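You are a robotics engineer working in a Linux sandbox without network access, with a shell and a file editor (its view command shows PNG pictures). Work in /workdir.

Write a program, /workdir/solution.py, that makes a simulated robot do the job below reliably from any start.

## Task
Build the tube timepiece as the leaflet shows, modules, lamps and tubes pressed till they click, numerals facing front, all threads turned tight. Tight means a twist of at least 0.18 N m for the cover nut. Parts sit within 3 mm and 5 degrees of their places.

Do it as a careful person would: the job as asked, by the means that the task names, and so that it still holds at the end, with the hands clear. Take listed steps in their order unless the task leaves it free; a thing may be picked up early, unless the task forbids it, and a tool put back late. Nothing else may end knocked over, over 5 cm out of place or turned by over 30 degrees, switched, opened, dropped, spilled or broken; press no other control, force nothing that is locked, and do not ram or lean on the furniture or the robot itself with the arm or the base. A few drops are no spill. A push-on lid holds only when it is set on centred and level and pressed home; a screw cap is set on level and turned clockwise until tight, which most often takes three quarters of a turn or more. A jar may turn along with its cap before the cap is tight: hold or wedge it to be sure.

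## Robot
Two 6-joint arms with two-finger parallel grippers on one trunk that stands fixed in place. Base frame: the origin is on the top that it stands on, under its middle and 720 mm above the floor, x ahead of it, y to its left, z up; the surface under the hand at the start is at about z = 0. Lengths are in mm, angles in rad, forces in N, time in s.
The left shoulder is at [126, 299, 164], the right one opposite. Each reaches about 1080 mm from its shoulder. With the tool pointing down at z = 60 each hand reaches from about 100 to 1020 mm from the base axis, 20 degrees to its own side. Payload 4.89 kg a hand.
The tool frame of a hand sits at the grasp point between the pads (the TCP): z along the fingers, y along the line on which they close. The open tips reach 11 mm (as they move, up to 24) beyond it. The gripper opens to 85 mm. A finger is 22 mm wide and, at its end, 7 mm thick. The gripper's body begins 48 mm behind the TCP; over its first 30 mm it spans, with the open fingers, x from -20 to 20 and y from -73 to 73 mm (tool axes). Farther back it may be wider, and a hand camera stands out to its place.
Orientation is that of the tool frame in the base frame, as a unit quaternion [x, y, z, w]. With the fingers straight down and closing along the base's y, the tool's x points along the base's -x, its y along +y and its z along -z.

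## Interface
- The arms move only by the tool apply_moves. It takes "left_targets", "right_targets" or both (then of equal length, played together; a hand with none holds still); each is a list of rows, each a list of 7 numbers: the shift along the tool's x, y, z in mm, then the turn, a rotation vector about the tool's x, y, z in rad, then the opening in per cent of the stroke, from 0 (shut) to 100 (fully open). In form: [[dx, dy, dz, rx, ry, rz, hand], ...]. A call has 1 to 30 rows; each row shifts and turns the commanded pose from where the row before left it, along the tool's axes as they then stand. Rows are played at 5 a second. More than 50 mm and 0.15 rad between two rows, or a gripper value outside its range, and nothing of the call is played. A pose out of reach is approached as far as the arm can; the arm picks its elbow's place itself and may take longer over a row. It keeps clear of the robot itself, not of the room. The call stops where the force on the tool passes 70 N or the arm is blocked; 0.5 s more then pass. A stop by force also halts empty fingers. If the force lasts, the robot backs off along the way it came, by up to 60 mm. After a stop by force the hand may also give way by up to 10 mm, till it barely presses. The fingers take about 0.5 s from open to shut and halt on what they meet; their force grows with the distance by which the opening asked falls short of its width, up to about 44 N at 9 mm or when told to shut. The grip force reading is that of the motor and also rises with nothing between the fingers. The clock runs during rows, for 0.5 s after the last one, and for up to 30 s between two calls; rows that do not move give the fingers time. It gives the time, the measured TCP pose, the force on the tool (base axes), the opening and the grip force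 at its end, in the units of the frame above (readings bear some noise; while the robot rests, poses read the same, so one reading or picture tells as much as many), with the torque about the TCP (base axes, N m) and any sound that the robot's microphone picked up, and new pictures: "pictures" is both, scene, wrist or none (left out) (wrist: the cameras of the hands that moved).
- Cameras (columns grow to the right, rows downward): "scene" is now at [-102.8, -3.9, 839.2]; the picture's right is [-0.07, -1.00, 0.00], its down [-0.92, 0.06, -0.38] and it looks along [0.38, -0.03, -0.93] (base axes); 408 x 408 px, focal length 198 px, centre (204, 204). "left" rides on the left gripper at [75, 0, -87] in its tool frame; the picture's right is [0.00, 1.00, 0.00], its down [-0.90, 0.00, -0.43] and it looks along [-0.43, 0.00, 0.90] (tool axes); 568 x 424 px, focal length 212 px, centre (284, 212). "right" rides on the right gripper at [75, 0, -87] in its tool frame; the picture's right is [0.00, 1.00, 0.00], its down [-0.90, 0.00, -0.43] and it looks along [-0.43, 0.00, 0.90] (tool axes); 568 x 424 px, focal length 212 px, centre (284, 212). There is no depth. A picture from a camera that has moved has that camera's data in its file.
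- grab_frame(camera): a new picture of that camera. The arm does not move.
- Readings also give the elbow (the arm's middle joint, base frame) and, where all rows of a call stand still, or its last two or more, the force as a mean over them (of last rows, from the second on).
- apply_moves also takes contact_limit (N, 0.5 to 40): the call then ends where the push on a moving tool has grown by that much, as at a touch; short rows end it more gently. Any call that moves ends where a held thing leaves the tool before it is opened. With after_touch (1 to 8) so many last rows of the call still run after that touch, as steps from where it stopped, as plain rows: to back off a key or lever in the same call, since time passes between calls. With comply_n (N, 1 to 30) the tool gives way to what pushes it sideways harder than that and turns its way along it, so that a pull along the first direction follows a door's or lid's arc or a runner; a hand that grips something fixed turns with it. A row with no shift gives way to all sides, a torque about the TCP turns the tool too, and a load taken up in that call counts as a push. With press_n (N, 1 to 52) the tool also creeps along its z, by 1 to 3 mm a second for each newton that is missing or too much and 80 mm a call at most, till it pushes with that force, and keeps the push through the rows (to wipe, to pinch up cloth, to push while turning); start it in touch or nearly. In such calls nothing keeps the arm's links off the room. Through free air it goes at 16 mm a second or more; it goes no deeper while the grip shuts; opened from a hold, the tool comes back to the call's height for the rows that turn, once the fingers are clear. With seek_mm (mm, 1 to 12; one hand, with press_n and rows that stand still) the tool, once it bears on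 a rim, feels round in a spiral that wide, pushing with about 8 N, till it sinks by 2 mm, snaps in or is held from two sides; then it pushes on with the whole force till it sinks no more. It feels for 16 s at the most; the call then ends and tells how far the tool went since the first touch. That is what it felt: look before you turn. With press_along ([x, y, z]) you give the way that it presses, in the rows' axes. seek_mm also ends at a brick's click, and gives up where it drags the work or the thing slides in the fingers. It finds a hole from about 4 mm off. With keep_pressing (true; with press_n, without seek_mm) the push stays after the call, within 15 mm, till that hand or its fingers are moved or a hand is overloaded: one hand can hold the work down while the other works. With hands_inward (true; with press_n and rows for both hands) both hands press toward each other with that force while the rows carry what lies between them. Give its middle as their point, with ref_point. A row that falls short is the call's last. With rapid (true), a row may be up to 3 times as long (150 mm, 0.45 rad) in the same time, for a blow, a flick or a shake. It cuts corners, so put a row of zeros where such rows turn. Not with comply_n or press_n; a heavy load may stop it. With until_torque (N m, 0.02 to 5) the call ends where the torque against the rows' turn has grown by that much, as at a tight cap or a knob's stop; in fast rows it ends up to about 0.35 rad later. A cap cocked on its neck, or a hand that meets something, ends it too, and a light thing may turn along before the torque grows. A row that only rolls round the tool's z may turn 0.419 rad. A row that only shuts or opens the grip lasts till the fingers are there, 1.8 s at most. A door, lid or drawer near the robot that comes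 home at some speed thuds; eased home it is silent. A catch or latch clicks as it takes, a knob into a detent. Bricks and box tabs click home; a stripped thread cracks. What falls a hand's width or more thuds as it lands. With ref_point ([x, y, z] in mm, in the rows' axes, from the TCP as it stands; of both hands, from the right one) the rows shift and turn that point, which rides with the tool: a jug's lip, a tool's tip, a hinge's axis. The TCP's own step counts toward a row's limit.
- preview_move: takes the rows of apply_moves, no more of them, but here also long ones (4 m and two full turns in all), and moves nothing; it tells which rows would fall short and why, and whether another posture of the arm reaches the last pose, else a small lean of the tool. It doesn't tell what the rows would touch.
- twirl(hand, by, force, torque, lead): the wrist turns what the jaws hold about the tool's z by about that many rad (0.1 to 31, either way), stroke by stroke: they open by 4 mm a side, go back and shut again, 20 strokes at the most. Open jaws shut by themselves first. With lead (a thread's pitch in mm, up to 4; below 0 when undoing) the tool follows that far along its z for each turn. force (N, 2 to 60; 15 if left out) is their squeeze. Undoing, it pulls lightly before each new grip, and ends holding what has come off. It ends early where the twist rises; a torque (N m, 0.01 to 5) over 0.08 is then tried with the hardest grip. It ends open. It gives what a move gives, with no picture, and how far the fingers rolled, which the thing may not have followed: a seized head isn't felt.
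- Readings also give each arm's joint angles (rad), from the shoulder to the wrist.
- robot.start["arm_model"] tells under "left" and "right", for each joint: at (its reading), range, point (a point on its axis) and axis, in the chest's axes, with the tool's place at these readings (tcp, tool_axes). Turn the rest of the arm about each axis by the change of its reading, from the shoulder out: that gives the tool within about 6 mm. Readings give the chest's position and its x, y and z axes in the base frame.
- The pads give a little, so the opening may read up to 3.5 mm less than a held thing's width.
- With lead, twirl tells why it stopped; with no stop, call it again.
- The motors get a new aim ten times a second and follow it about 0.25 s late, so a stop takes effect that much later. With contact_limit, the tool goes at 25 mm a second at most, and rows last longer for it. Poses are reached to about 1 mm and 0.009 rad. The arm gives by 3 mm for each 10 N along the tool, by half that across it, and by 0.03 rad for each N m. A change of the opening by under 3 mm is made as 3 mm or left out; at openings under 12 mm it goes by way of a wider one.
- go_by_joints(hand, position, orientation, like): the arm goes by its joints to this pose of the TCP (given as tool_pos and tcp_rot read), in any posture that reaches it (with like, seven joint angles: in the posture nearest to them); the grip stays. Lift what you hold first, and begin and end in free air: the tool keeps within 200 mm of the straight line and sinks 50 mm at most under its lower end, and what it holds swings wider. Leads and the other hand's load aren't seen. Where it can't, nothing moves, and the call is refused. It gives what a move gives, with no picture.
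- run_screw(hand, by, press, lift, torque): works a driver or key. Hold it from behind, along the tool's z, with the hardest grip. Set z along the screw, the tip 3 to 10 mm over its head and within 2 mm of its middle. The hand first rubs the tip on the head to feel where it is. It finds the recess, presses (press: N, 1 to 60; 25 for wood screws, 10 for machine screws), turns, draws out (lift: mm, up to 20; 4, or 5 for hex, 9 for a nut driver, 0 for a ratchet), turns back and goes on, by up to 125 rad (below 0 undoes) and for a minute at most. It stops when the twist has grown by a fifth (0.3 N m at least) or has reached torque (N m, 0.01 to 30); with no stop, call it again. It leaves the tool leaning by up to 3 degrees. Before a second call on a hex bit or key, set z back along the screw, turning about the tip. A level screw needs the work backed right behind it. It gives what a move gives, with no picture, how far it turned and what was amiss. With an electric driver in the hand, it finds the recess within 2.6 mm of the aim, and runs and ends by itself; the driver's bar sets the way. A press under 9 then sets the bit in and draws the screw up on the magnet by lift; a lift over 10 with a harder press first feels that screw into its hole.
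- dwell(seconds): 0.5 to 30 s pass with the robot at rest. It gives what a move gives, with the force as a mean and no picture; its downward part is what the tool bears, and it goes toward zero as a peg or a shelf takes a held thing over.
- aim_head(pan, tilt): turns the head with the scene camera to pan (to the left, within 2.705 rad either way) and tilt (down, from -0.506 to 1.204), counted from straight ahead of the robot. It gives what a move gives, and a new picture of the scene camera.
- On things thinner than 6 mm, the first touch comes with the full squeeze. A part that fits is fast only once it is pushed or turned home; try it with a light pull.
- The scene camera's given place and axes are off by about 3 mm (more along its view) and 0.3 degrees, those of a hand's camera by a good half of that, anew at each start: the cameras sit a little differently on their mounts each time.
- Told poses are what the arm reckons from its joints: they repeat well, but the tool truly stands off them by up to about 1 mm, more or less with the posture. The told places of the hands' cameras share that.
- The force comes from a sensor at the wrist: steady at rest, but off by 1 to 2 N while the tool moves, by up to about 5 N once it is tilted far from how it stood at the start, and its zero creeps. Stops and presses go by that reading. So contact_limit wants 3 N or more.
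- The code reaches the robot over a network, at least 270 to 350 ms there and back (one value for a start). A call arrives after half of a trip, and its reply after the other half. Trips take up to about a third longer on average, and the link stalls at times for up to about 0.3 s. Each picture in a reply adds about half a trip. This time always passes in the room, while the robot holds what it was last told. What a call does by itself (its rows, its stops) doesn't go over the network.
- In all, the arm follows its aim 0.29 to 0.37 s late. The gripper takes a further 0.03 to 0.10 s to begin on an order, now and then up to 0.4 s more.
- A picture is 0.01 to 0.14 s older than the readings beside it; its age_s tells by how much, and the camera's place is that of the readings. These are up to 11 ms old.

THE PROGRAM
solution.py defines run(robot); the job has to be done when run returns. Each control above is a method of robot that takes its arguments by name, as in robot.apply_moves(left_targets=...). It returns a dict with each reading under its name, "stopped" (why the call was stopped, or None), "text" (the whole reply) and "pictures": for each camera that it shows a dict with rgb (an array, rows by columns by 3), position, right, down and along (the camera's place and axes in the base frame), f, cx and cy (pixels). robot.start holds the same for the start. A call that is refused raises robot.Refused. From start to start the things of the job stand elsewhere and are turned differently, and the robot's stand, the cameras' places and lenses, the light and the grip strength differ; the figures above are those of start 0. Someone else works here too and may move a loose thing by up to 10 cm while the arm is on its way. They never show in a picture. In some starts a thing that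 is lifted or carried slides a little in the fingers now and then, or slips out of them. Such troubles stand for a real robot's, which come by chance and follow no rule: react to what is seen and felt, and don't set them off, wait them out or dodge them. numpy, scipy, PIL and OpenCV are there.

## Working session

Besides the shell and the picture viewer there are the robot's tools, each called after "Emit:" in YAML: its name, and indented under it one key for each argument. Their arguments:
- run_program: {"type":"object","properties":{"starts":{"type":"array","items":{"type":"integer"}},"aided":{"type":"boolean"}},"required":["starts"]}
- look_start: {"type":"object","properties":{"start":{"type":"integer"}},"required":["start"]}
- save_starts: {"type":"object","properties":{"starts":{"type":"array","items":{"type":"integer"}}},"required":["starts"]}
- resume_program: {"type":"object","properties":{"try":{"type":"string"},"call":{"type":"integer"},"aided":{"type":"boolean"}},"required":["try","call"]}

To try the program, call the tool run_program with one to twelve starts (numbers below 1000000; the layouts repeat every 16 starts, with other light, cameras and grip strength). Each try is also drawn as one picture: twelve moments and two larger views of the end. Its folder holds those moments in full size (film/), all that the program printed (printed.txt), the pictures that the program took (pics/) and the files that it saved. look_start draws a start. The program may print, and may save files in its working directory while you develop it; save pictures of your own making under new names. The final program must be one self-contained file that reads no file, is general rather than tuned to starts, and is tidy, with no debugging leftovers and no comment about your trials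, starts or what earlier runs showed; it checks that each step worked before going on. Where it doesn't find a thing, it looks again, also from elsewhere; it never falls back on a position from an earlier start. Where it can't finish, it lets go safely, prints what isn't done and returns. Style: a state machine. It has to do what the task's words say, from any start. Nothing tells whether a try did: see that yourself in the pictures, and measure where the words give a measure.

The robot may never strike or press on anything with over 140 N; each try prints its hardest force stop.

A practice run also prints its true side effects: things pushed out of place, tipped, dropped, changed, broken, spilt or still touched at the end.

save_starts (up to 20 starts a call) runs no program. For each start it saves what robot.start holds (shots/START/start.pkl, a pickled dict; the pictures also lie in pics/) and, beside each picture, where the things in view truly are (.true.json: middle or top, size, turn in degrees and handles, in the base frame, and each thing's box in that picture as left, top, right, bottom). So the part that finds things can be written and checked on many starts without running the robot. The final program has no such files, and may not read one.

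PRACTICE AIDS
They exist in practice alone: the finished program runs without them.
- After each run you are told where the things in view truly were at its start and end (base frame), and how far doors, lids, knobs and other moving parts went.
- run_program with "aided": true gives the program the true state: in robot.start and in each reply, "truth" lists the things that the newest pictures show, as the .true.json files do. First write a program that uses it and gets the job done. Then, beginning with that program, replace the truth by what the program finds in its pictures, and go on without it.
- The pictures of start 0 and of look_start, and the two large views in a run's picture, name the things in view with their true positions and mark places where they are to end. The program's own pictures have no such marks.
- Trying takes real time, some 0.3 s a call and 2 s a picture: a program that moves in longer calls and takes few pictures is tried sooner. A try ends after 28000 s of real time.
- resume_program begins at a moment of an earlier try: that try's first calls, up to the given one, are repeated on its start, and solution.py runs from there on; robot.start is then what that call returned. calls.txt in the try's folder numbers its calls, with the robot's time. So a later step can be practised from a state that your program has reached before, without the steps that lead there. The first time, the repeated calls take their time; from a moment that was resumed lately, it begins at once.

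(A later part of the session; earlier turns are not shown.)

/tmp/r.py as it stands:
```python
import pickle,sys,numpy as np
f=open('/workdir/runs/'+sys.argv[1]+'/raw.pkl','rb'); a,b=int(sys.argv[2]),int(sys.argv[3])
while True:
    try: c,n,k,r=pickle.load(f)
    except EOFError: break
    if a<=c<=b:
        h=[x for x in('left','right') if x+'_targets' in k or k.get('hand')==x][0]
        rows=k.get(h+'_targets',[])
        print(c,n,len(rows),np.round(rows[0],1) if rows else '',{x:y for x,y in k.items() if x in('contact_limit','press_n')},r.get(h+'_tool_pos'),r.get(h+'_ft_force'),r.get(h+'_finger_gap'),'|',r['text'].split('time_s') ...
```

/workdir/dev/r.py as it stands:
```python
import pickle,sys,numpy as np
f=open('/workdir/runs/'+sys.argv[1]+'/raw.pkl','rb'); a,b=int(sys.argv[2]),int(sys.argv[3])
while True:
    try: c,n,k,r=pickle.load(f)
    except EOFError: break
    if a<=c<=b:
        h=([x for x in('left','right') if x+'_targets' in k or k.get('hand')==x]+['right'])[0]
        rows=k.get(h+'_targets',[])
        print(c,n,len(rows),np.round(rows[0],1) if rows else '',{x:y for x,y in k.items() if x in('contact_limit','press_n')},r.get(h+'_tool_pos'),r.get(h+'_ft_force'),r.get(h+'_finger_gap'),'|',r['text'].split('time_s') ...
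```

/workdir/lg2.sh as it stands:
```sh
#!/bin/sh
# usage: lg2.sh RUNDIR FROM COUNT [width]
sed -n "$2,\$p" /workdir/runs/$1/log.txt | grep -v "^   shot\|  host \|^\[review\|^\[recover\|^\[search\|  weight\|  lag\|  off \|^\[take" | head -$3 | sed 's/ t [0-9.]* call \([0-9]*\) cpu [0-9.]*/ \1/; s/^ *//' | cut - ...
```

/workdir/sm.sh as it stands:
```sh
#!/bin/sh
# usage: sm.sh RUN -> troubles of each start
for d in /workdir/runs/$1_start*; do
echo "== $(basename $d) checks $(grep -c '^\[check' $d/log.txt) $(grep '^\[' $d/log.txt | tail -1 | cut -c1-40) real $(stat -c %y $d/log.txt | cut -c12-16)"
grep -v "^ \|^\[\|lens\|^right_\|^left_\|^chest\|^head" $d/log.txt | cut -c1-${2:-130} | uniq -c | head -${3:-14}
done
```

Emit:
run_program:
  starts: [113,115,117,118,119,120,121,122,123,125,126,128]
  aided: true

```text
start 113: the program ran to its end; ended at 1477 s after 764 calls; force stops 0; side effects: none; picture: runs/058_start113/film.png
truly, at the start (base frame, mm): clock plinth middle [186.0, -1.0, 26.0], turned 123.0 degrees; clock cover middle [402.0, -30.0, 14.0], turned -90.0 degrees; digit tube middle [287.0, 326.0, 39.0], turned -70.0 degrees; digit tube middle [336.0, 344.0, 39.0], turned -35.0 degrees; digit tube middle [305.0, 279.0, 39.0], turned -90.0 degrees; digit tube middle [353.0, 297.0, 39.0], turned -60.0 degrees; digit tube middle [322.0, 232.0, 39.0], turned -110.0 degrees; digit tube middle [370.0, 250.0, 39.0], turned -55.0 degrees; dot lamp middle [339.0, 185.0, 29.0], turned -70.0 degrees; dot lamp middle [388.0, 203.0, 29.0], turned -70.0 degrees; leaflet middle [555.0, -100.0, 133.0], turned -88.0 degrees; leaflet middle [541.0, 345.0, 133.0], turned 90.0 degrees; cover rest middle [402.0, -30.0, 6.0], turned -90.0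 degrees; clogged cassette middle [725.0, -45.0, 10.0], turned 90.0 degrees; hood nut middle [725.0, 246.0, 125.0], turned 90.0 degrees; module holder middle [332.0, -280.0, 7.0], turned -88.0 degrees
truly, at the end (base frame, mm): clock plinth middle [186.0, -1.0, 26.0], turned 122.0 degrees; clock cover middle [202.0, 10.0, 42.0], turned 122.0 degrees; supply module middle [206.0, -77.0, 39.0], turned 122.0 degrees; controller module middle [166.0, -14.0, 38.0], turned 123.0 degrees; digit tube middle [249.0, -65.0, 62.0], turned 122.0 degrees; digit tube middle [156.0, 84.0, 62.0], turned 122.0 degrees; digit tube middle [196.0, 20.0, 62.0], turned 122.0 degrees; digit tube middle [209.0, -2.0, 62.0], turned 122.0 degrees; digit tube middle [170.0, 62.0, 62.0], turned 123.0 degrees; dot lamp middle [183.0, 41.0, 52.0], turned -70.0 degrees

start 115: the program ran to its end; ended at 1529 s after 763 calls; force stops 0; side effects: none; picture: runs/058_start115/film.png
truly, at the start (base frame, mm): clock plinth middle [220.0, 118.0, 26.0], turned 112.0 degrees; cover spacer middle [210.0, -385.0, 6.0], turned 172.0 degrees; cover spacer middle [263.0, -60.0, 6.0], turned -37.0 degrees; clock cover middle [384.0, 94.0, 14.0], turned -98.0 degrees; supply module middle [405.0, -288.0, 17.0], turned -90.0 degrees; controller module middle [405.0, -218.0, 16.0], turned -90.0 degrees; timekeeper module middle [405.0, -140.0, 16.0], turned -90.0 degrees; cover nut middle [268.0, -101.0, 8.0], turned -23.0 degrees; cover nut middle [351.0, -192.0, 8.0], turned 67.0 degrees; digit tube middle [294.0, 445.0, 39.0], turned -74.0 degrees; digit tube middle [343.0, 460.0, 39.0], turned -39.0 degrees; digit tube middle [308.0, 397.0, 39.0], turned -94.0 degrees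; digit tube middle [358.0, 412.0, 39.0], turned -64.0 degrees; digit tube middle [322.0, 349.0, 39.0], turned -114.0 degrees; digit tube middle [372.0, 364.0, 39.0], turned -59.0 degrees; dot lamp middle [336.0, 302.0, 29.0], turned -74.0 degrees
truly, at the end (base frame, mm): clock plinth middle [219.0, 119.0, 26.0], turned 112.0 degrees; clock cover middle [237.0, 127.0, 42.0], turned 112.0 degrees; supply module middle [226.0, 41.0, 39.0], turned 112.0 degrees; controller module middle [197.0, 110.0, 38.0], turned 113.0 degrees; timekeeper module middle [170.0, 175.0, 38.0], turned 112.0 degrees; cover nut middle [191.0, 237.0, 51.0], turned 164.0 degrees; digit tube middle [213.0, 184.0, 62.0], turned 114.0 degrees; digit tube middle [232.0, 138.0, 62.0], turned 113.0 degrees; digit tube middle [203.0, 208.0, 62.0], turned 114.0 degrees

start 117: the program ran to its end; ended at 1475 s after 741 calls; force stops 0; side effects: none; picture: runs/058_start117/film.png
truly, at the start (base frame, mm): clock plinth middle [130.0, -135.0, 26.0], turned 7.0 degrees; clock cover middle [402.0, 20.0, 14.0], turned -90.0 degrees; supply module middle [335.0, -345.0, 17.0], turned -114.0 degrees; controller module middle [364.0, -281.0, 16.0], turned -114.0 degrees; timekeeper module middle [396.0, -210.0, 16.0], turned -114.0 degrees; digit tube middle [300.0, 253.0, 39.0], turned -88.0 degrees; hood nut middle [725.0, 296.0, 125.0], turned 90.0 degrees; leaflet middle [541.0, 395.0, 133.0], turned 90.0 degrees; inlet hood middle [725.0, 230.0, 127.0], turned 90.0 degrees; fleece cassette middle [725.0, 230.0, 100.0], turned 90.0 degrees; new cassette middle [725.0, 230.0, 80.0], turned 90.0 degrees; hood nut middle [725.0, 164.0, 125.0], turned 90.0 degrees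; carbon cassette middle [725.0, 230.0, 60.0], turned 90.0 degrees; yellow scrap tray middle [725.0, 470.0, 13.0], turned 90.0 degrees; leaflet middle [551.0, -46.0, 133.0], turned -87.0 degrees; whale rib middle [825.0, -194.0, 50.0], turned 90.0 degrees
truly, at the end (base frame, mm): clock plinth middle [129.0, -134.0, 26.0], turned 6.0 degrees; clock cover middle [131.0, -153.0, 42.0], turned -174.0 degrees; supply module middle [52.0, -118.0, 39.0], turned 6.0 degrees; controller module middle [127.0, -110.0, 38.0], turned 6.0 degrees; timekeeper module middle [196.0, -103.0, 38.0], turned 7.0 degrees; cover nut middle [12.0, -165.0, 51.0], turned 1.0 degrees; cover nut middle [250.0, -141.0, 51.0], turned -124.0 degrees; digit tube middle [193.0, -146.0, 62.0], turned 7.0 degrees; digit tube middle [43.0, -162.0, 62.0], turned 7.0 degrees; digit tube middle [144.0, -151.0, 62.0], turned 6.0 degrees; digit tube middle [219.0, -144.0, 62.0], turned 6.0 degrees; digit tube middle [69.0, -159.0, 62.0], turned 6.0 degrees; dot lamp middle [94.0, -157.0, 52.0], turned 25.0 degrees

start 118: the program ran to its end; ended at 1644 s after 813 calls; force stops 0; side effects: none; picture: runs/058_start118/film.png
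truly, at the start (base frame, mm): clock plinth middle [178.0, 46.0, 26.0], turned -105.0 degrees; cover spacer middle [233.0, -293.0, 6.0], turned 145.0 degrees; cover spacer middle [278.0, -310.0, 6.0], turned 114.0 degrees; clock cover middle [330.0, 38.0, 14.0], turned -95.0 degrees; supply module middle [354.0, -325.0, 17.0], turned -93.0 degrees; controller module middle [357.0, -255.0, 16.0], turned -93.0 degrees; timekeeper module middle [360.0, -177.0, 16.0], turned -93.0 degrees; cover nut middle [272.0, -222.0, 8.0], turned -80.0 degrees; cover nut middle [203.0, -191.0, 8.0], turned 1.0 degrees; digit tube middle [223.0, 408.0, 39.0], turned -90.0 degrees; digit tube middle [275.0, 408.0, 39.0], turned -55.0 degrees; digit tube middle [223.0, 358.0, 39.0], turned -110.0 degrees; digit tube middle [275.0, 358.0, 39.0], turned -80.0 degrees; digit tube middle [223.0, 308.0, 39.0], turned -130.0 degrees; digit tube middle [275.0, 308.0, 39.0], turned -75.0 degrees; dot lamp middle [223.0, 258.0, 29.0], turned -90.0 degrees
truly, at the end (base frame, mm): clock plinth middle [178.0, 46.0, 26.0], turned -106.0 degrees; clock cover middle [160.0, 51.0, 42.0], turned 74.0 degrees; supply module middle [222.0, 112.0, 39.0], turned -106.0 degrees; controller module middle [202.0, 39.0, 38.0], turned -106.0 degrees; timekeeper module middle [183.0, -28.0, 38.0], turned -105.0 degrees; cover nut middle [128.0, -64.0, 51.0], turned -94.0 degrees; digit tube middle [136.0, -34.0, 62.0], turned -105.0 degrees; digit tube middle [177.0, 111.0, 62.0], turned -104.0 degrees; digit tube middle [184.0, 136.0, 62.0], turned -105.0 degrees; digit tube middle [157.0, 39.0, 62.0], turned -105.0 degrees; digit tube middle [164.0, 64.0, 62.0], turned -105.0 degrees; digit tube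 middle [143.0, -9.0, 62.0], turned -107.0 degrees; dot lamp middle [150.0, 15.0, 52.0], turned 45.0 degrees; dot lamp middle [170.0, 87.0, 52.0], turned -76.0 degrees

start 119: the program ran to its end; ended at 1479 s after 579 calls; force stops 0; side effects: none; picture: runs/058_start119/film.png
truly, at the start (base frame, mm): clock plinth middle [201.0, 44.0, 26.0], turned -40.0 degrees; cover spacer middle [308.0, -205.0, 6.0], turned 135.0 degrees; cover spacer middle [367.0, -415.0, 6.0], turned 85.0 degrees; clock cover middle [398.0, 58.0, 14.0], turned -90.0 degrees; supply module middle [387.0, -346.0, 17.0], turned -83.0 degrees; controller module middle [379.0, -277.0, 16.0], turned -83.0 degrees; timekeeper module middle [371.0, -199.0, 16.0], turned -83.0 degrees; digit tube middle [342.0, 384.0, 39.0], turned -98.0 degrees; digit tube middle [394.0, 377.0, 39.0], turned -63.0 degrees; digit tube middle [335.0, 334.0, 39.0], turned -118.0 degrees; digit tube middle [387.0, 327.0, 39.0], turned -88.0 degrees; digit tube middle [328.0, 285.0, 39.0], turned -138.0 degrees; digit tube middle [380.0, 278.0, 39.0], turned -83.0 degrees; dot lamp middle [321.0, 235.0, 29.0], turned -98.0 degrees; dot lamp middle [373.0, 228.0, 29.0], turned -98.0 degrees; leaflet middle [541.0, 395.0, 133.0], turned 90.0 degrees
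truly, at the end (base frame, mm): clock plinth middle [207.0, 20.0, 26.0], turned 2.0 degrees; cover spacer middle [87.0, -4.0, 34.0], turned -112.0 degrees; cover spacer middle [327.0, 5.0, 34.0], turned -12.0 degrees; clock cover middle [247.0, -179.0, 19.0], turned 105.0 degrees; supply module middle [131.0, 41.0, 39.0], turned 2.0 degrees; controller module middle [206.0, 44.0, 38.0], turned 3.0 degrees; timekeeper module middle [276.0, 46.0, 38.0], turned 3.0 degrees; cover nut middle [193.0, -318.0, 8.0], turned 152.0 degrees; cover nut middle [146.0, -169.0, 8.0], turned 37.0 degrees; digit tube middle [328.0, 285.0, 39.0], turned -138.0 degrees; digit tube middle [380.0, 278.0, 39.0], turned -83.0 degrees; dot lamp middle [321.0, 235.0, 29.0], turned -98.0 degrees; dot lamp middle [373.0, 228.0, 29.0], turned -98.0 degrees

start 120: the program ran to its end; ended at 1710 s after 811 calls; force stops 0; side effects: none; picture: runs/058_start120/film.png
truly, at the start (base frame, mm): clock plinth middle [142.0, 33.0, 26.0], turned 102.0 degrees; clock cover middle [332.0, 13.0, 14.0], turned -87.0 degrees; supply module middle [355.0, -483.0, 13.0], turned -69.0 degrees; controller module middle [348.0, -360.0, 16.0], turned -86.0 degrees; timekeeper module middle [320.0, -234.0, 8.0], turned -134.0 degrees; cover nut middle [271.0, -322.0, 8.0], turned 87.0 degrees; cover nut middle [148.0, -372.0, 8.0], turned 102.0 degrees; digit tube middle [279.0, 373.0, 39.0], turned -85.0 degrees; digit tube middle [331.0, 378.0, 39.0], turned -50.0 degrees; digit tube middle [284.0, 323.0, 39.0], turned -105.0 degrees; digit tube middle [335.0, 328.0, 39.0], turned -75.0 degrees; digit tube middle [288.0, 273.0, 39.0], turned -125.0 degrees; digit tube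 middle [340.0, 278.0, 39.0], turned -70.0 degrees; dot lamp middle [293.0, 224.0, 29.0], turned -85.0 degrees; dot lamp middle [344.0, 228.0, 29.0], turned -85.0 degrees; leaflet middle [489.0, -100.0, 133.0], turned -90.0 degrees
truly, at the end (base frame, mm): clock plinth middle [142.0, 31.0, 26.0], turned 101.0 degrees; clock cover middle [161.0, 35.0, 42.0], turned 101.0 degrees; supply module middle [133.0, -47.0, 39.0], turned 101.0 degrees; controller module middle [118.0, 26.0, 38.0], turned 102.0 degrees; timekeeper module middle [105.0, 95.0, 38.0], turned 101.0 degrees; cover nut middle [137.0, 152.0, 51.0], turned 59.0 degrees; cover nut middle [184.0, -83.0, 51.0], turned -94.0 degrees; digit tube middle [143.0, 121.0, 62.0], turned 102.0 degrees; digit tube middle [158.0, 47.0, 62.0], turned 102.0 degrees; digit tube middle [163.0, 22.0, 62.0], turned 102.0 degrees; digit tube middle [148.0, 95.0, 62.0], turned 102.0 degrees; dot lamp middle [153.0, 71.0, 52.0], turned -102.0 degrees

start 121: the program ran to its end; ended at 1563 s after 763 calls; force stops 0; side effects: none; picture: runs/058_start121/film.png
truly, at the start (base frame, mm): clock plinth middle [171.0, -100.0, 26.0], turned 63.0 degrees; clock cover middle [402.0, 20.0, 14.0], turned -90.0 degrees; supply module middle [405.0, -338.0, 17.0], turned -90.0 degrees; controller module middle [405.0, -268.0, 16.0], turned -90.0 degrees; timekeeper module middle [405.0, -190.0, 16.0], turned -90.0 degrees; cover nut middle [349.0, -331.0, 8.0], turned -14.0 degrees; hood nut middle [725.0, 296.0, 125.0], turned 90.0 degrees; leaflet middle [539.0, -50.0, 133.0], turned -90.0 degrees; inlet hood middle [725.0, 230.0, 127.0], turned 90.0 degrees; leaflet middle [541.0, 395.0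, 133.0], turned 90.0 degrees; fleece cassette middle [725.0, 230.0, 100.0], turned 90.0 degrees; new cassette middle [725.0, 230.0, 80.0], turned 90.0 degrees; hood nut middle [725.0, 164.0, 125.0], turned 90.0 degrees; carbon cassette middle [725.0, 230.0, 60.0], turned 90.0 degrees; yellow scrap tray middle [725.0, 470.0, 13.0], turned 90.0 degrees; cover rest middle [402.0, 20.0, 6.0], turned -90.0 degrees
truly, at the end (base frame, mm): clock plinth middle [170.0, -100.0, 26.0], turned 63.0 degrees; clock cover middle [186.0, -109.0, 42.0], turned 62.0 degrees; supply module middle [114.0, -155.0, 39.0], turned 63.0 degrees; controller module middle [149.0, -88.0, 38.0], turned 63.0 degrees; timekeeper module middle [181.0, -26.0, 38.0], turned 63.0 degrees; cover nut middle [242.0, -2.0, 51.0], turned 12.0 degrees; digit tube middle [227.0, -30.0, 62.0], turned 63.0 degrees; digit tube middle [215.0, -53.0, 62.0], turned 63.0 degrees; digit tube middle [158.0, -163.0, 62.0], turned 63.0 degrees; digit tube middle [181.0, -120.0, 62.0], turned 64.0 degrees; digit tube middle [193.0, -97.0, 62.0], turned 63.0 degrees; dot lamp middle [204.0, -75.0, 52.0], turned -130.0 degrees

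start 122: the program ran to its end; ended at 1797 s after 854 calls; force stops 0; side effects: none; picture: runs/058_start122/film.png
truly, at the start (base frame, mm): clock plinth middle [174.0, 244.0, 26.0], turned 7.0 degrees; cover spacer middle [246.0, 517.0, 6.0], turned 153.0 degrees; clock cover middle [331.0, 553.0, 14.0], turned -83.0 degrees; supply module middle [355.0, 112.0, 17.0], turned -90.0 degrees; controller module middle [355.0, 182.0, 16.0], turned -90.0 degrees; timekeeper module middle [355.0, 260.0, 16.0], turned -90.0 degrees; cover nut middle [36.0, 105.0, 8.0], turned -36.0 degrees; digit tube middle [201.0, 836.0, 39.0], turned -115.0 degrees; digit tube middle [248.0, 814.0, 39.0], turned -80.0 degrees; digit tube middle [179.0, 791.0, 39.0], turned -135.0 degrees; digit tube middle [226.0, 769.0, 39.0], turned -105.0 degrees; digit tube middle [158.0, 746.0, 39.0], turned -155.0 degrees; digit tube middle [205.0, 724.0, 39.0], turned -100.0 degrees; dot lamp middle [184.0, 679.0, 29.0], turned -115.0 degrees; leaflet middle [490.0, -39.0, 133.0], turned 90.0 degrees; leaflet middle [491.0, 845.0, 133.0], turned 90.0 degrees
truly, at the end (base frame, mm): clock plinth middle [175.0, 246.0, 26.0], turned 6.0 degrees; clock cover middle [177.0, 227.0, 42.0], turned -174.0 degrees; supply module middle [98.0, 262.0, 39.0], turned 6.0 degrees; controller module middle [173.0, 270.0, 38.0], turned 6.0 degrees; timekeeper module middle [242.0, 277.0, 38.0], turned 7.0 degrees; cover nut middle [58.0, 215.0, 51.0], turned -97.0 degrees; digit tube middle [190.0, 228.0, 62.0], turned 7.0 degrees; digit tube middle [116.0, 221.0, 62.0], turned 7.0 degrees; digit tube middle [239.0, 233.0, 62.0], turned 5.0 degrees; digit tube middle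 [90.0, 218.0, 62.0], turned 5.0 degrees; digit tube middle [164.0, 226.0, 62.0], turned 7.0 degrees; dot lamp middle [215.0, 231.0, 52.0], turned 116.0 degrees; dot lamp middle [140.0, 223.0, 52.0], turned -3.0 degrees

start 123: the program ran to its end; ended at 1650 s after 828 calls; force stops 0; side effects: none; picture: runs/058_start123/film.png
truly, at the start (base frame, mm): clock plinth middle [191.0, 155.0, 26.0], turned 77.0 degrees; cover spacer middle [339.0, -219.0, 6.0], turned 66.0 degrees; clock cover middle [352.0, -6.0, 14.0], turned -112.0 degrees; supply module middle [407.0, -372.0, 17.0], turned -89.0 degrees; controller module middle [407.0, -302.0, 16.0], turned -89.0 degrees; timekeeper module middle [406.0, -224.0, 16.0], turned -89.0 degrees; cover nut middle [100.0, -142.0, 8.0], turned -72.0 degrees; cover nut middle [311.0, -327.0, 8.0], turned 86.0 degrees; digit tube middle [310.0, 405.0, 39.0], turned -84.0 degrees; digit tube middle [361.0, 410.0, 39.0], turned -49.0 degrees; digit tube middle [315.0, 355.0, 39.0], turned -104.0 degrees; digit tube middle [367.0, 361.0, 39.0], turned -74.0 degrees; digit tube middle [321.0, 305.0, 39.0], turned -124.0 degrees; digit tube middle [373.0, 311.0, 39.0], turned -69.0 degrees; dot lamp middle [327.0, 256.0, 29.0], turned -84.0 degrees; dot lamp middle [326.0, 161.0, 6.0], turned -133.0 degrees
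truly, at the end (base frame, mm): clock plinth middle [191.0, 155.0, 26.0], turned 77.0 degrees; clock cover middle [210.0, 151.0, 42.0], turned -103.0 degrees; supply module middle [151.0, 86.0, 39.0], turned 77.0 degrees; controller module middle [167.0, 160.0, 38.0], turned 77.0 degrees; timekeeper module middle [183.0, 228.0, 38.0], turned 79.0 degrees; cover nut middle [236.0, 268.0, 51.0], turned 20.0 degrees; cover nut middle [183.0, 33.0, 51.0], turned 89.0 degrees; digit tube middle [229.0, 236.0, 62.0], turned 79.0 degrees; digit tube middle [196.0, 90.0, 62.0], turned 77.0 degrees; digit tube middle [190.0, 65.0, 62.0], turned 78.0 degrees; digit tube middle [212.0, 163.0, 62.0], turned 79.0 degrees; digit tube middle [207.0, 138.0, 62.0], turned 79.0 degrees; digit tube middle [223.0, 211.0, 62.0], turned 77.0 degrees; dot lamp middle [218.0, 187.0, 52.0], turned -124.0 degrees

start 125: the program ran to its end; ended at 1582 s after 757 calls; force stops 0; side effects: none; picture: runs/058_start125/film.png
truly, at the start (base frame, mm): clock plinth middle [215.0, 108.0, 26.0], turned 76.0 degrees; clock cover middle [367.0, 43.0, 14.0], turned -87.0 degrees; supply module middle [322.0, -306.0, 17.0], turned -98.0 degrees; controller module middle [332.0, -237.0, 16.0], turned -98.0 degrees; timekeeper module middle [343.0, -160.0, 16.0], turned -98.0 degrees; cover nut middle [190.0, -373.0, 8.0], turned 4.0 degrees; digit tube middle [334.0, 367.0, 39.0], turned -86.0 degrees; digit tube middle [386.0, 371.0, 39.0], turned -51.0 degrees; digit tube middle [338.0, 317.0, 39.0], turned -106.0 degrees; digit tube middle [389.0, 321.0, 39.0], turned -76.0 degrees; digit tube middle [341.0, 267.0, 39.0], turned -126.0 degrees; digit tube middle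 [393.0, 271.0, 39.0], turned -71.0 degrees; dot lamp middle [344.0, 218.0, 29.0], turned -86.0 degrees; dot lamp middle [396.0, 221.0, 29.0], turned -86.0 degrees; leaflet middle [550.0, -50.0, 133.0], turned -87.0 degrees; leaflet middle [541.0, 395.0, 133.0], turned 90.0 degrees
truly, at the end (base frame, mm): clock plinth middle [214.0, 109.0, 26.0], turned 76.0 degrees; clock cover middle [232.0, 103.0, 42.0], turned -104.0 degrees; supply module middle [173.0, 42.0, 39.0], turned 76.0 degrees; controller module middle [191.0, 115.0, 38.0], turned 76.0 degrees; timekeeper module middle [208.0, 183.0, 38.0], turned 76.0 degrees; cover nut middle [261.0, 221.0, 51.0], turned -102.0 degrees; digit tube middle [254.0, 189.0, 62.0], turned 77.0 degrees; digit tube middle [236.0, 117.0, 62.0], turned 76.0 degrees; digit tube middle [229.0, 91.0, 62.0], turned 77.0 degrees; digit tube middle [247.0, 164.0, 62.0], turned 77.0 degrees; dot lamp middle [242.0, 140.0, 52.0], turned -129.0 degrees

start 126: the program ran to its end; ended at 1353 s after 724 calls; force stops 0; side effects: none; picture: runs/058_start126/film.png
truly, at the start (base frame, mm): clock plinth middle [195.0, 20.0, 26.0], turned -49.0 degrees; cover spacer middle [297.0, -150.0, 6.0], turned 85.0 degrees; cover spacer middle [279.0, -225.0, 6.0], turned -149.0 degrees; clock cover middle [375.0, 70.0, 14.0], turned -85.0 degrees; controller module middle [405.0, -268.0, 16.0], turned -90.0 degrees; timekeeper module middle [385.0, -93.0, 9.0], turned -175.0 degrees; cover nut middle [344.0, -203.0, 8.0], turned -36.0 degrees; digit tube middle [284.0, 413.0, 39.0], turned -90.0 degrees; digit tube middle [336.0, 413.0, 39.0], turned -55.0 degrees; digit tube middle [284.0, 363.0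, 39.0], turned -110.0 degrees; digit tube middle [336.0, 363.0, 39.0], turned -80.0 degrees; digit tube middle [284.0, 313.0, 39.0], turned -130.0 degrees; digit tube middle [336.0, 313.0, 39.0], turned -75.0 degrees; dot lamp middle [284.0, 263.0, 29.0], turned -90.0 degrees; dot lamp middle [336.0, 263.0, 29.0], turned -90.0 degrees; leaflet middle [541.0, 395.0, 133.0], turned 90.0 degrees
truly, at the end (base frame, mm): clock plinth middle [193.0, 20.0, 26.0], turned -50.0 degrees; cover spacer middle [102.0, 100.0, 34.0], turned -94.0 degrees; clock cover middle [179.0, 7.0, 42.0], turned 130.0 degrees; supply module middle [163.0, 93.0, 39.0], turned -50.0 degrees; controller module middle [211.0, 35.0, 38.0], turned -50.0 degrees; timekeeper module middle [256.0, -18.0, 38.0], turned -49.0 degrees; cover nut middle [256.0, -84.0, 51.0], turned -55.0 degrees; cover nut middle [101.0, 99.0, 51.0], turned -67.0 degrees; digit tube middle [170.0, 17.0, 62.0], turned -49.0 degrees; digit tube middle [218.0, -40.0, 62.0], turned -49.0 degrees; digit tube middle [235.0, -60.0, 62.0], turned -50.0 degrees; digit tube middle [187.0, -3.0, 62.0], turned -50.0 degrees; digit tube middle [122.0, 75.0, 62.0], turned -49.0 degrees; digit tube middle [139.0, 55.0, 62.0], turned -50.0 degrees; dot lamp middle [203.0, -21.0, 52.0], turned 99.0 degrees; dot lamp middle [154.0, 36.0, 52.0], turned -18.0 degrees

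start 128: the program ran to its end; ended at 1594 s after 818 calls; force stops 0; side effects: none; picture: runs/058_start128/film.png
truly, at the start (base frame, mm): clock plinth middle [188.0, 87.0, 26.0], turned -124.0 degrees; cover spacer middle [312.0, -278.0, 6.0], turned 169.0 degrees; cover spacer middle [289.0, -324.0, 6.0], turned -17.0 degrees; clock cover middle [374.0, 40.0, 14.0], turned -92.0 degrees; supply module middle [257.0, -478.0, 10.0], turned 91.0 degrees; controller module middle [405.0, -255.0, 16.0], turned -92.0 degrees; timekeeper module middle [408.0, -178.0, 16.0], turned -92.0 degrees; cover nut middle [242.0, -156.0, 8.0], turned -41.0 degrees; cover nut middle [310.0, -215.0, 8.0], turned 75.0 degrees; digit tube middle [307.0, 423.0, 39.0], turned -91.0 degrees; digit tube middle [359.0, 422.0, 39.0], turned -56.0 degrees; digit tube middle [306.0, 373.0, 39.0], turned -111.0 degrees; digit tube middle [358.0, 372.0, 39.0], turned -81.0 degrees; digit tube middle [305.0, 323.0, 39.0], turned -131.0 degrees; digit tube middle [357.0, 322.0, 39.0], turned -76.0 degrees; dot lamp middle [304.0, 273.0, 29.0], turned -91.0 degrees
truly, at the end (base frame, mm): clock plinth middle [188.0, 86.0, 26.0], turned -124.0 degrees; clock cover middle [173.0, 97.0, 42.0], turned 56.0 degrees; supply module middle [250.0, 135.0, 39.0], turned -124.0 degrees; controller module middle [208.0, 73.0, 38.0], turned -124.0 degrees; timekeeper module middle [169.0, 15.0, 38.0], turned -124.0 degrees; cover nut middle [105.0, -3.0, 51.0], turned 80.0 degrees; digit tube middle [180.0, 107.0, 62.0], turned -124.0 degrees; digit tube middle [138.0, 45.0, 62.0], turned -123.0 degrees; digit tube middle [123.0, 24.0, 62.0], turned -123.0 degrees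; digit tube middle [165.0, 86.0, 62.0], turned -124.0 degrees; digit tube middle [207.0, 148.0, 62.0], turned -123.0 degrees; dot lamp middle [151.0, 66.0, 52.0], turned 25.0 degrees; dot lamp middle [193.0, 128.0, 52.0], turned -98.0 degrees
```

```bash
cd /workdir && ./sm.sh 058 130 14
```

```text
== 058_start113 checks 16 [stand_up] t 1477.0 call 764 cpu 0.6  real 06:30
== 058_start115 checks 16 [stand_up] t 1529.2 call 763 cpu 0.1  real 06:30
== 058_start117 checks 16 [stand_up] t 1475.2 call 741 cpu 0.3  real 06:30
== 058_start118 checks 16 [stand_up] t 1644.2 call 813 cpu 0.5  real 06:32
== 058_start119 checks 5 [stand_up] t 1479.3 call 579 cpu 0.3  real 06:25
      1 the lamp is no longer where it was
      1 bring: the right arm stopped short: stopped in row 26 (right hand): the held thing left the tool; the commanded pose is now the me
      1 the lamp is no longer where it was
      5 plan_rough: no way to take the cover
      1 no free way for the right arm; trying another place to look from
      1 plan_rough: no way to take the cover
      1 no free way for the right arm; trying another place to look from
      1 plan_rough: no way to take the cover
      1 no free way for the right arm; trying another place to look from
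      1 plan_rough: no way to take the cover
      1 no free way for the right arm; trying another place to look from
      1 plan_rough: no way to take the cover
      1 locate: no view of the cover
      1 Not done: cover, nut, nut, lamp, lamp, tube, tube, tube, tube, tube, tube
== 058_start120 checks 16 [stand_up] t 1709.6 call 811 cpu 0.2  real 06:34
== 058_start121 checks 16 [stand_up] t 1562.5 call 763 cpu 0.7  real 06:31
      1 the lamp is no longer where it was
== 058_start122 checks 16 [stand_up] t 1796.7 call 854 cpu 0.1  real 06:35
      1 fetch: the spacer is not as it was
      1 press_home: the lamp does not go home
== 058_start123 checks 16 [stand_up] t 1649.5 call 828 cpu 0.1  real 06:31
== 058_start125 checks 16 [stand_up] t 1581.6 call 757 cpu 0.1  real 06:30
      1 the lamp is no longer where it was
== 058_start126 checks 16 [stand_up] t 1352.5 call 724 cpu 0.7  real 06:27
== 058_start128 checks 16 [stand_up] t 1594.3 call 818 cpu 0.4  real 06:31
```

```bash
cd /workdir && n=$(grep -n "left the tool" runs/058_start119/log.txt | head -1 | cut -d: -f1); grep -n "host" runs/058_start119/log.txt | awk '{print}' | sed 's/  */ /g' | cut -c1-70 | awk -F'[][]' '{split($2,a," "); if (a[1]^2+a[2]^2>25) print}' | head; ./lg2.sh 058_start119 $((n-22)) 50 170
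```

```text
239: host 0.75 [ 5.86 -23.7 0.1 ] 41.8 afresh
TRUE cover spacer off(tool) [ 0.2  0.4 -0.3] dyaw 88 tilt 1/1
load 1.00 0.88 [-0.02 -0.03 -0.  ] [ 0. -0. -0.] gap 13.2
miss 0.38 [200.75  44.44   1.01] -40.00
peck 0 touch -0.5 height -0.5 [-1.2  0.7  0.3] [] [0.38 0.01]
press 6 height -0.7 [-2.3 -0.3  5.7] []
check 0.89 z 1.0
[check] 241 
again 0.77
the lamp is no longer where it was
[locate] 249 cover [398.38  57.55  12.  ] y90 t0 m0.77
[plan] 249 right seat 5 cost 4 lean 0/0 open 51
hover 0.6924426138337288 [-0.8   0.42  0.  ] 0.03818133640701597
! apply_moves 263 stopped in row 26 (right hand): the held thing left the tool; the commanded pose is now the measured one []
bring: the right arm stopped short: stopped in row 26 (right hand): the held thing left the tool; the commanded pose is now the measured one
again 0.76
[locate] 282 cover [242.01  45.8   42.27] y81 t19 m0.76
[plan] 282 right seat 5 cost 4 lean 19/0 open 51
[plan_detour] 282 right seat 5 cost 4 lean 19/0 open 51
[plan_rough] 282 right seat None cost 350 lean 0/0 open 70
[set_down] 298 
again 0.12
lamp [147. -40.  35.] 0.00(z6 t90 y75)
[locate] 309 cover [ 249.37 -187.94   10.38] y81 t19 m0.76
lamp [122. -36.  35.] 0.20(z6 t90 y-21)
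lamp [327. -30.  35.] 0.00(z6 t90 y-150)
again 0.07
lamp [319. 251.  35.] 0.63(z7 t0 y0) 0.00(z6 t90 y-165) 0.21(z20 t90 y-168)
[locate] 321 cover [407.37  72.58  12.11] y66 t21 m0.45
the lamp is no longer where it was
lamp [348.  29.  35.] 0.00(z6 t90 y-15)
again 0.03
lamp [343. 378.  35.] 0.00(z20 t90 y-90)
lamp [329. 274.  35.] 0.00(z20 t90 y-60) 0.00(z6 t90 y-60)
lamp [325. 213.  35.] 0.63(z7 t0 y0) 0.27(z6 t90 y14)
lamp [328. 122.  35.] 0.00(z6 t90 y-60)
[locate] 333 cover [208.55 397.92  -2.52] y116 t23 m0.45
! REFUSED preview_move 342 the rows must be a list of 1 to 30 entries
again 0.22
[locate] 344 cover [234.03 570.55  43.38] y3 t17 m0.47
[plan] 344 right seat None cost 350 lean 35/0 open 70
[plan_detour] 344 right seat None cost 350 lean 35/0 open 70
[plan_rough] 344 right seat None cost 350 lean 35/0 open 70
plan_rough: no way to take the cover
again 0.30
[locate] 363 cover [234.03 570.55  43.38] y3 t17 m0.47
again 0.33
[locate] 387 cover [315.47 601.51   3.24] y2 t35 m0.62
again 0.38
[locate] 404 cover [155.1  608.38  12.  ] y0 t0 m0.45
again 0.21
```

View /workdir/runs/058_start119/film.png

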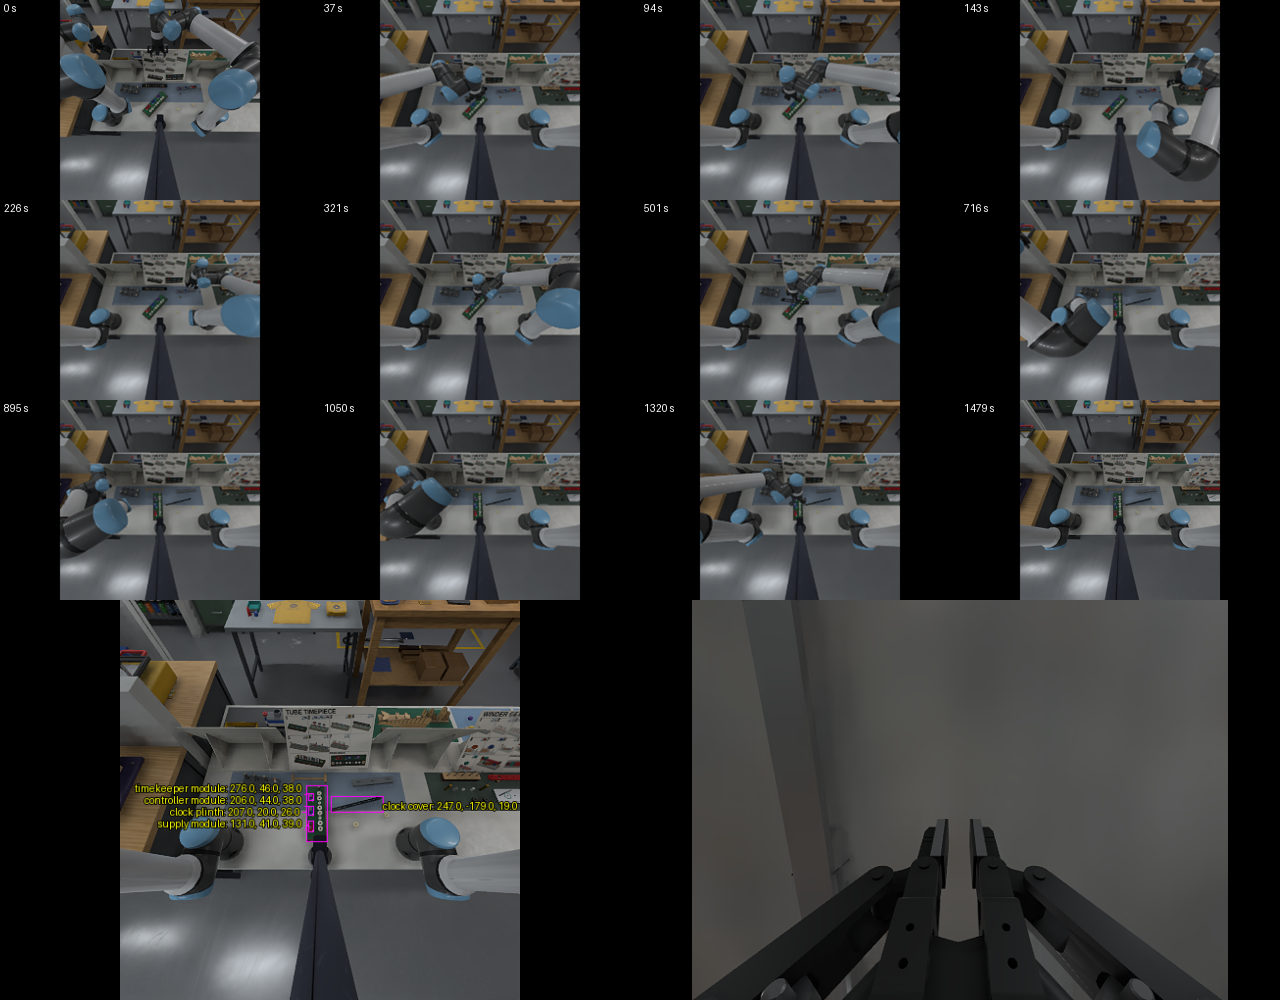

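```bash
cd /workdir && python3 dev/r.py 058_start119 254 272 230 | cut -c1-200; sed -n 228,262p runs/058_start119/log.txt | cut -c1-150; ls runs/058_start119/film
```

```text
254 preview_move 18 [ 0.5 -6.9 -0.9 -0.   0.  -0.1 60. ] {} None None None | every row is in reach
255 apply_moves 1 [ 0.  0.  0.  0.  0.  0. 60.] {} [397.7, 58.4, 82.9] [-0.3, 0.1, -0.4] 50.8 | 
256 apply_moves 1 [ 0.  0. 31.  0.  0.  0. 60.] {} [397.8, 58.0, 52.1] [-1.2, 0.4, -0.3] 50.8 | 
257 go_by_joints 0  {} [397.7, 58.0, 51.9] [-0.8, 0.6, -0.2] 50.8 | 
258 apply_moves 6 [ 0.  0.  4.  0.  0.  0. 60.] {'contact_limit': 6} [398.0, 58.2, 27.6] [-1.2, 0.4, -0.3] 50.8 | 
259 apply_moves 1 [0. 0. 0. 0. 0. 0. 0.] {} [398.1, 58.2, 27.8] [-1.5, 0.3, -0.1] 38.0 | 
260 apply_moves 3 [-0.  0. -3.  0.  0.  0.  0.] {'contact_limit': 12} [398.0, 58.0, 36.8] [-1.0, 0.6, -1.2] 38.0 | 
261 apply_moves 2 [  0.   0. -23.   0.   0.   0.   0.] {} [398.1, 58.0, 82.9] [-0.9, 0.2, -1.2] 38.0 | 
262 preview_move 18 [ 0.5 -6.9 -0.9  0.  -0.  -0.1  0. ] {} None None None | every row is in reach
263 apply_moves 30 [ 0.5 -6.9 -0.9  0.  -0.  -0.1  0. ] {} [226.8, 42.1, 105.6] [-0.5, -0.2, -0.7] 0.0 | 
264 apply_moves 1 [-0. -0. -0.  0.  0. -0. 60.] {} [226.7, 42.2, 105.7] [-0.8, 0.0, -0.7] 50.8 | 
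265 apply_moves 12 [ 0.1 -0.  -3.8  0.   0.  -0.  60. ] {'contact_limit': 10} [226.7, 42.1, 151.1] [-0.9, 0.6, -0.3] 50.8 | 
266 go_by_joints 0  {} [226.7, 42.1, 151.0] [-1.0, 0.6, -0.3] 50.8 | 
267 preview_move 2 [-4.4 25.7  5.   0.  -0.   0.1 60. ] {} None None None | every row is in reach
268 apply_moves 2 [-4.4 25.7  5.   0.  -0.   0.1 60. ] {} [200.9, 43.7, 146.1] [-0.4, 0.2, -0.7] 50.8 | 
269 go_by_joints 0  {} [201.1, 43.7, 146.2] [-0.7, 0.3, -0.8] 50.8 | 
270 apply_moves 1 [ 0.  0.  0.  0.  0.  0. 60.] {} [201.1, 43.7, 146.1] [-0.5, 0.2, -0.6] 50.8 | 
271 preview_move 3 [ 12.4 -13.7 -19.    0.   -0.   -0.   60. ] {} None None None | every row is in reach
272 apply_moves 3 [ 12.4 -13.7 -19.    0.   -0.   -0.   60. ] {} [227.4, 18.1, 184.5] [-1.6, -0.1, -0.5] 50.8 | 
   shot 57 right t 660.6 [228. 505. 137.] yaw 135 lean 37
      ! REFUSED preview_move 342 the rows must be a list of 1 to 30 entries
   shot 58 right t 663.7 [228. 505. 137.] yaw 135 lean 37
      again 0.22
[locate] t 663.7 call 344 cpu 11.5 cover [234.03 570.55  43.38] y3 t17 m0.47
[plan] t 663.7 call 344 cpu 0.1 right seat None cost 350 lean 35/0 open 70
[plan_detour] t 663.7 call 344 cpu 1.4 right seat None cost 350 lean 35/0 open 70
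[plan_rough] t 663.7 call 344 cpu 2.9 right seat None cost 350 lean 35/0 open 70
plan_rough: no way to take the cover
[recover] t 680.3 call 345 cpu 0.0 
   shot 59 right t 686.8 [201.  44. 146.] yaw -165 lean 0
      host 0.75 [  5.86 -23.7    0.1 ] 41.8 afresh
[review] t 686.8 call 349 cpu 0.8 
   shot 60 right t 694.4 [242. 543. 103.] yaw 105 lean 25
      lag [ 2.6 -2.2 -1.2] 0.1948153195599178 43
      off [ 2.6 -2.3 -1.2] 0.1948153195599178
   shot 61 left t 724.9 [212. 534. 185.] yaw 60 lean 1
      again 0.30
[locate] t 724.9 call 363 cpu 17.8 cover [234.03 570.55  43.38] y3 t17 m0.47
   shot 62 left t 745.5 [228. 548. 184.] yaw 75 lean 0
   shot 63 left t 751.7 [283. 522. 111.] yaw 135 lean 17
   shot 64 left t 762.5 [320. 379. 123.] yaw 75 lean 5
[search] t 762.5 call 375 cpu 10.8 
   shot 65 left t 772.7 [315. 564.  93.] yaw 90 lean 13
   shot 66 right t 800.9 [315. 562.  55.] yaw 90 lean 37
      again 0.33
[locate] t 800.9 call 387 cpu 15.9 cover [315.47 601.51   3.24] y2 t35 m0.62
   shot 67 right t 819.6 [315. 511.  94.] yaw 90 lean 29
[search] t 819.6 call 391 cpu 5.4 
   shot 68 right t 829.9 [214. 507. 101.] yaw 120 lean 37
   shot 69 left t 861.4 [238. 526. 101.] yaw 135 lean 37
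      again 0.38
[locate] t 861.4 call 404 cpu 21.4 cover [155.1  608.38  12.  ] y0 t0 m0.45
   shot 70 left t 888.9 [168. 562. 251.] yaw 105 lean 0
   shot 71 left t 897.2 [248. 516. 121.] yaw 135 lean 29
00_0s.png
01_37s.png
02_94s.png
03_143s.png
04_226s.png
05_321s.png
06_501s.png
07_716s.png
08_895s.png
09_1050s.png
10_1320s.png
11_1479s.png
```

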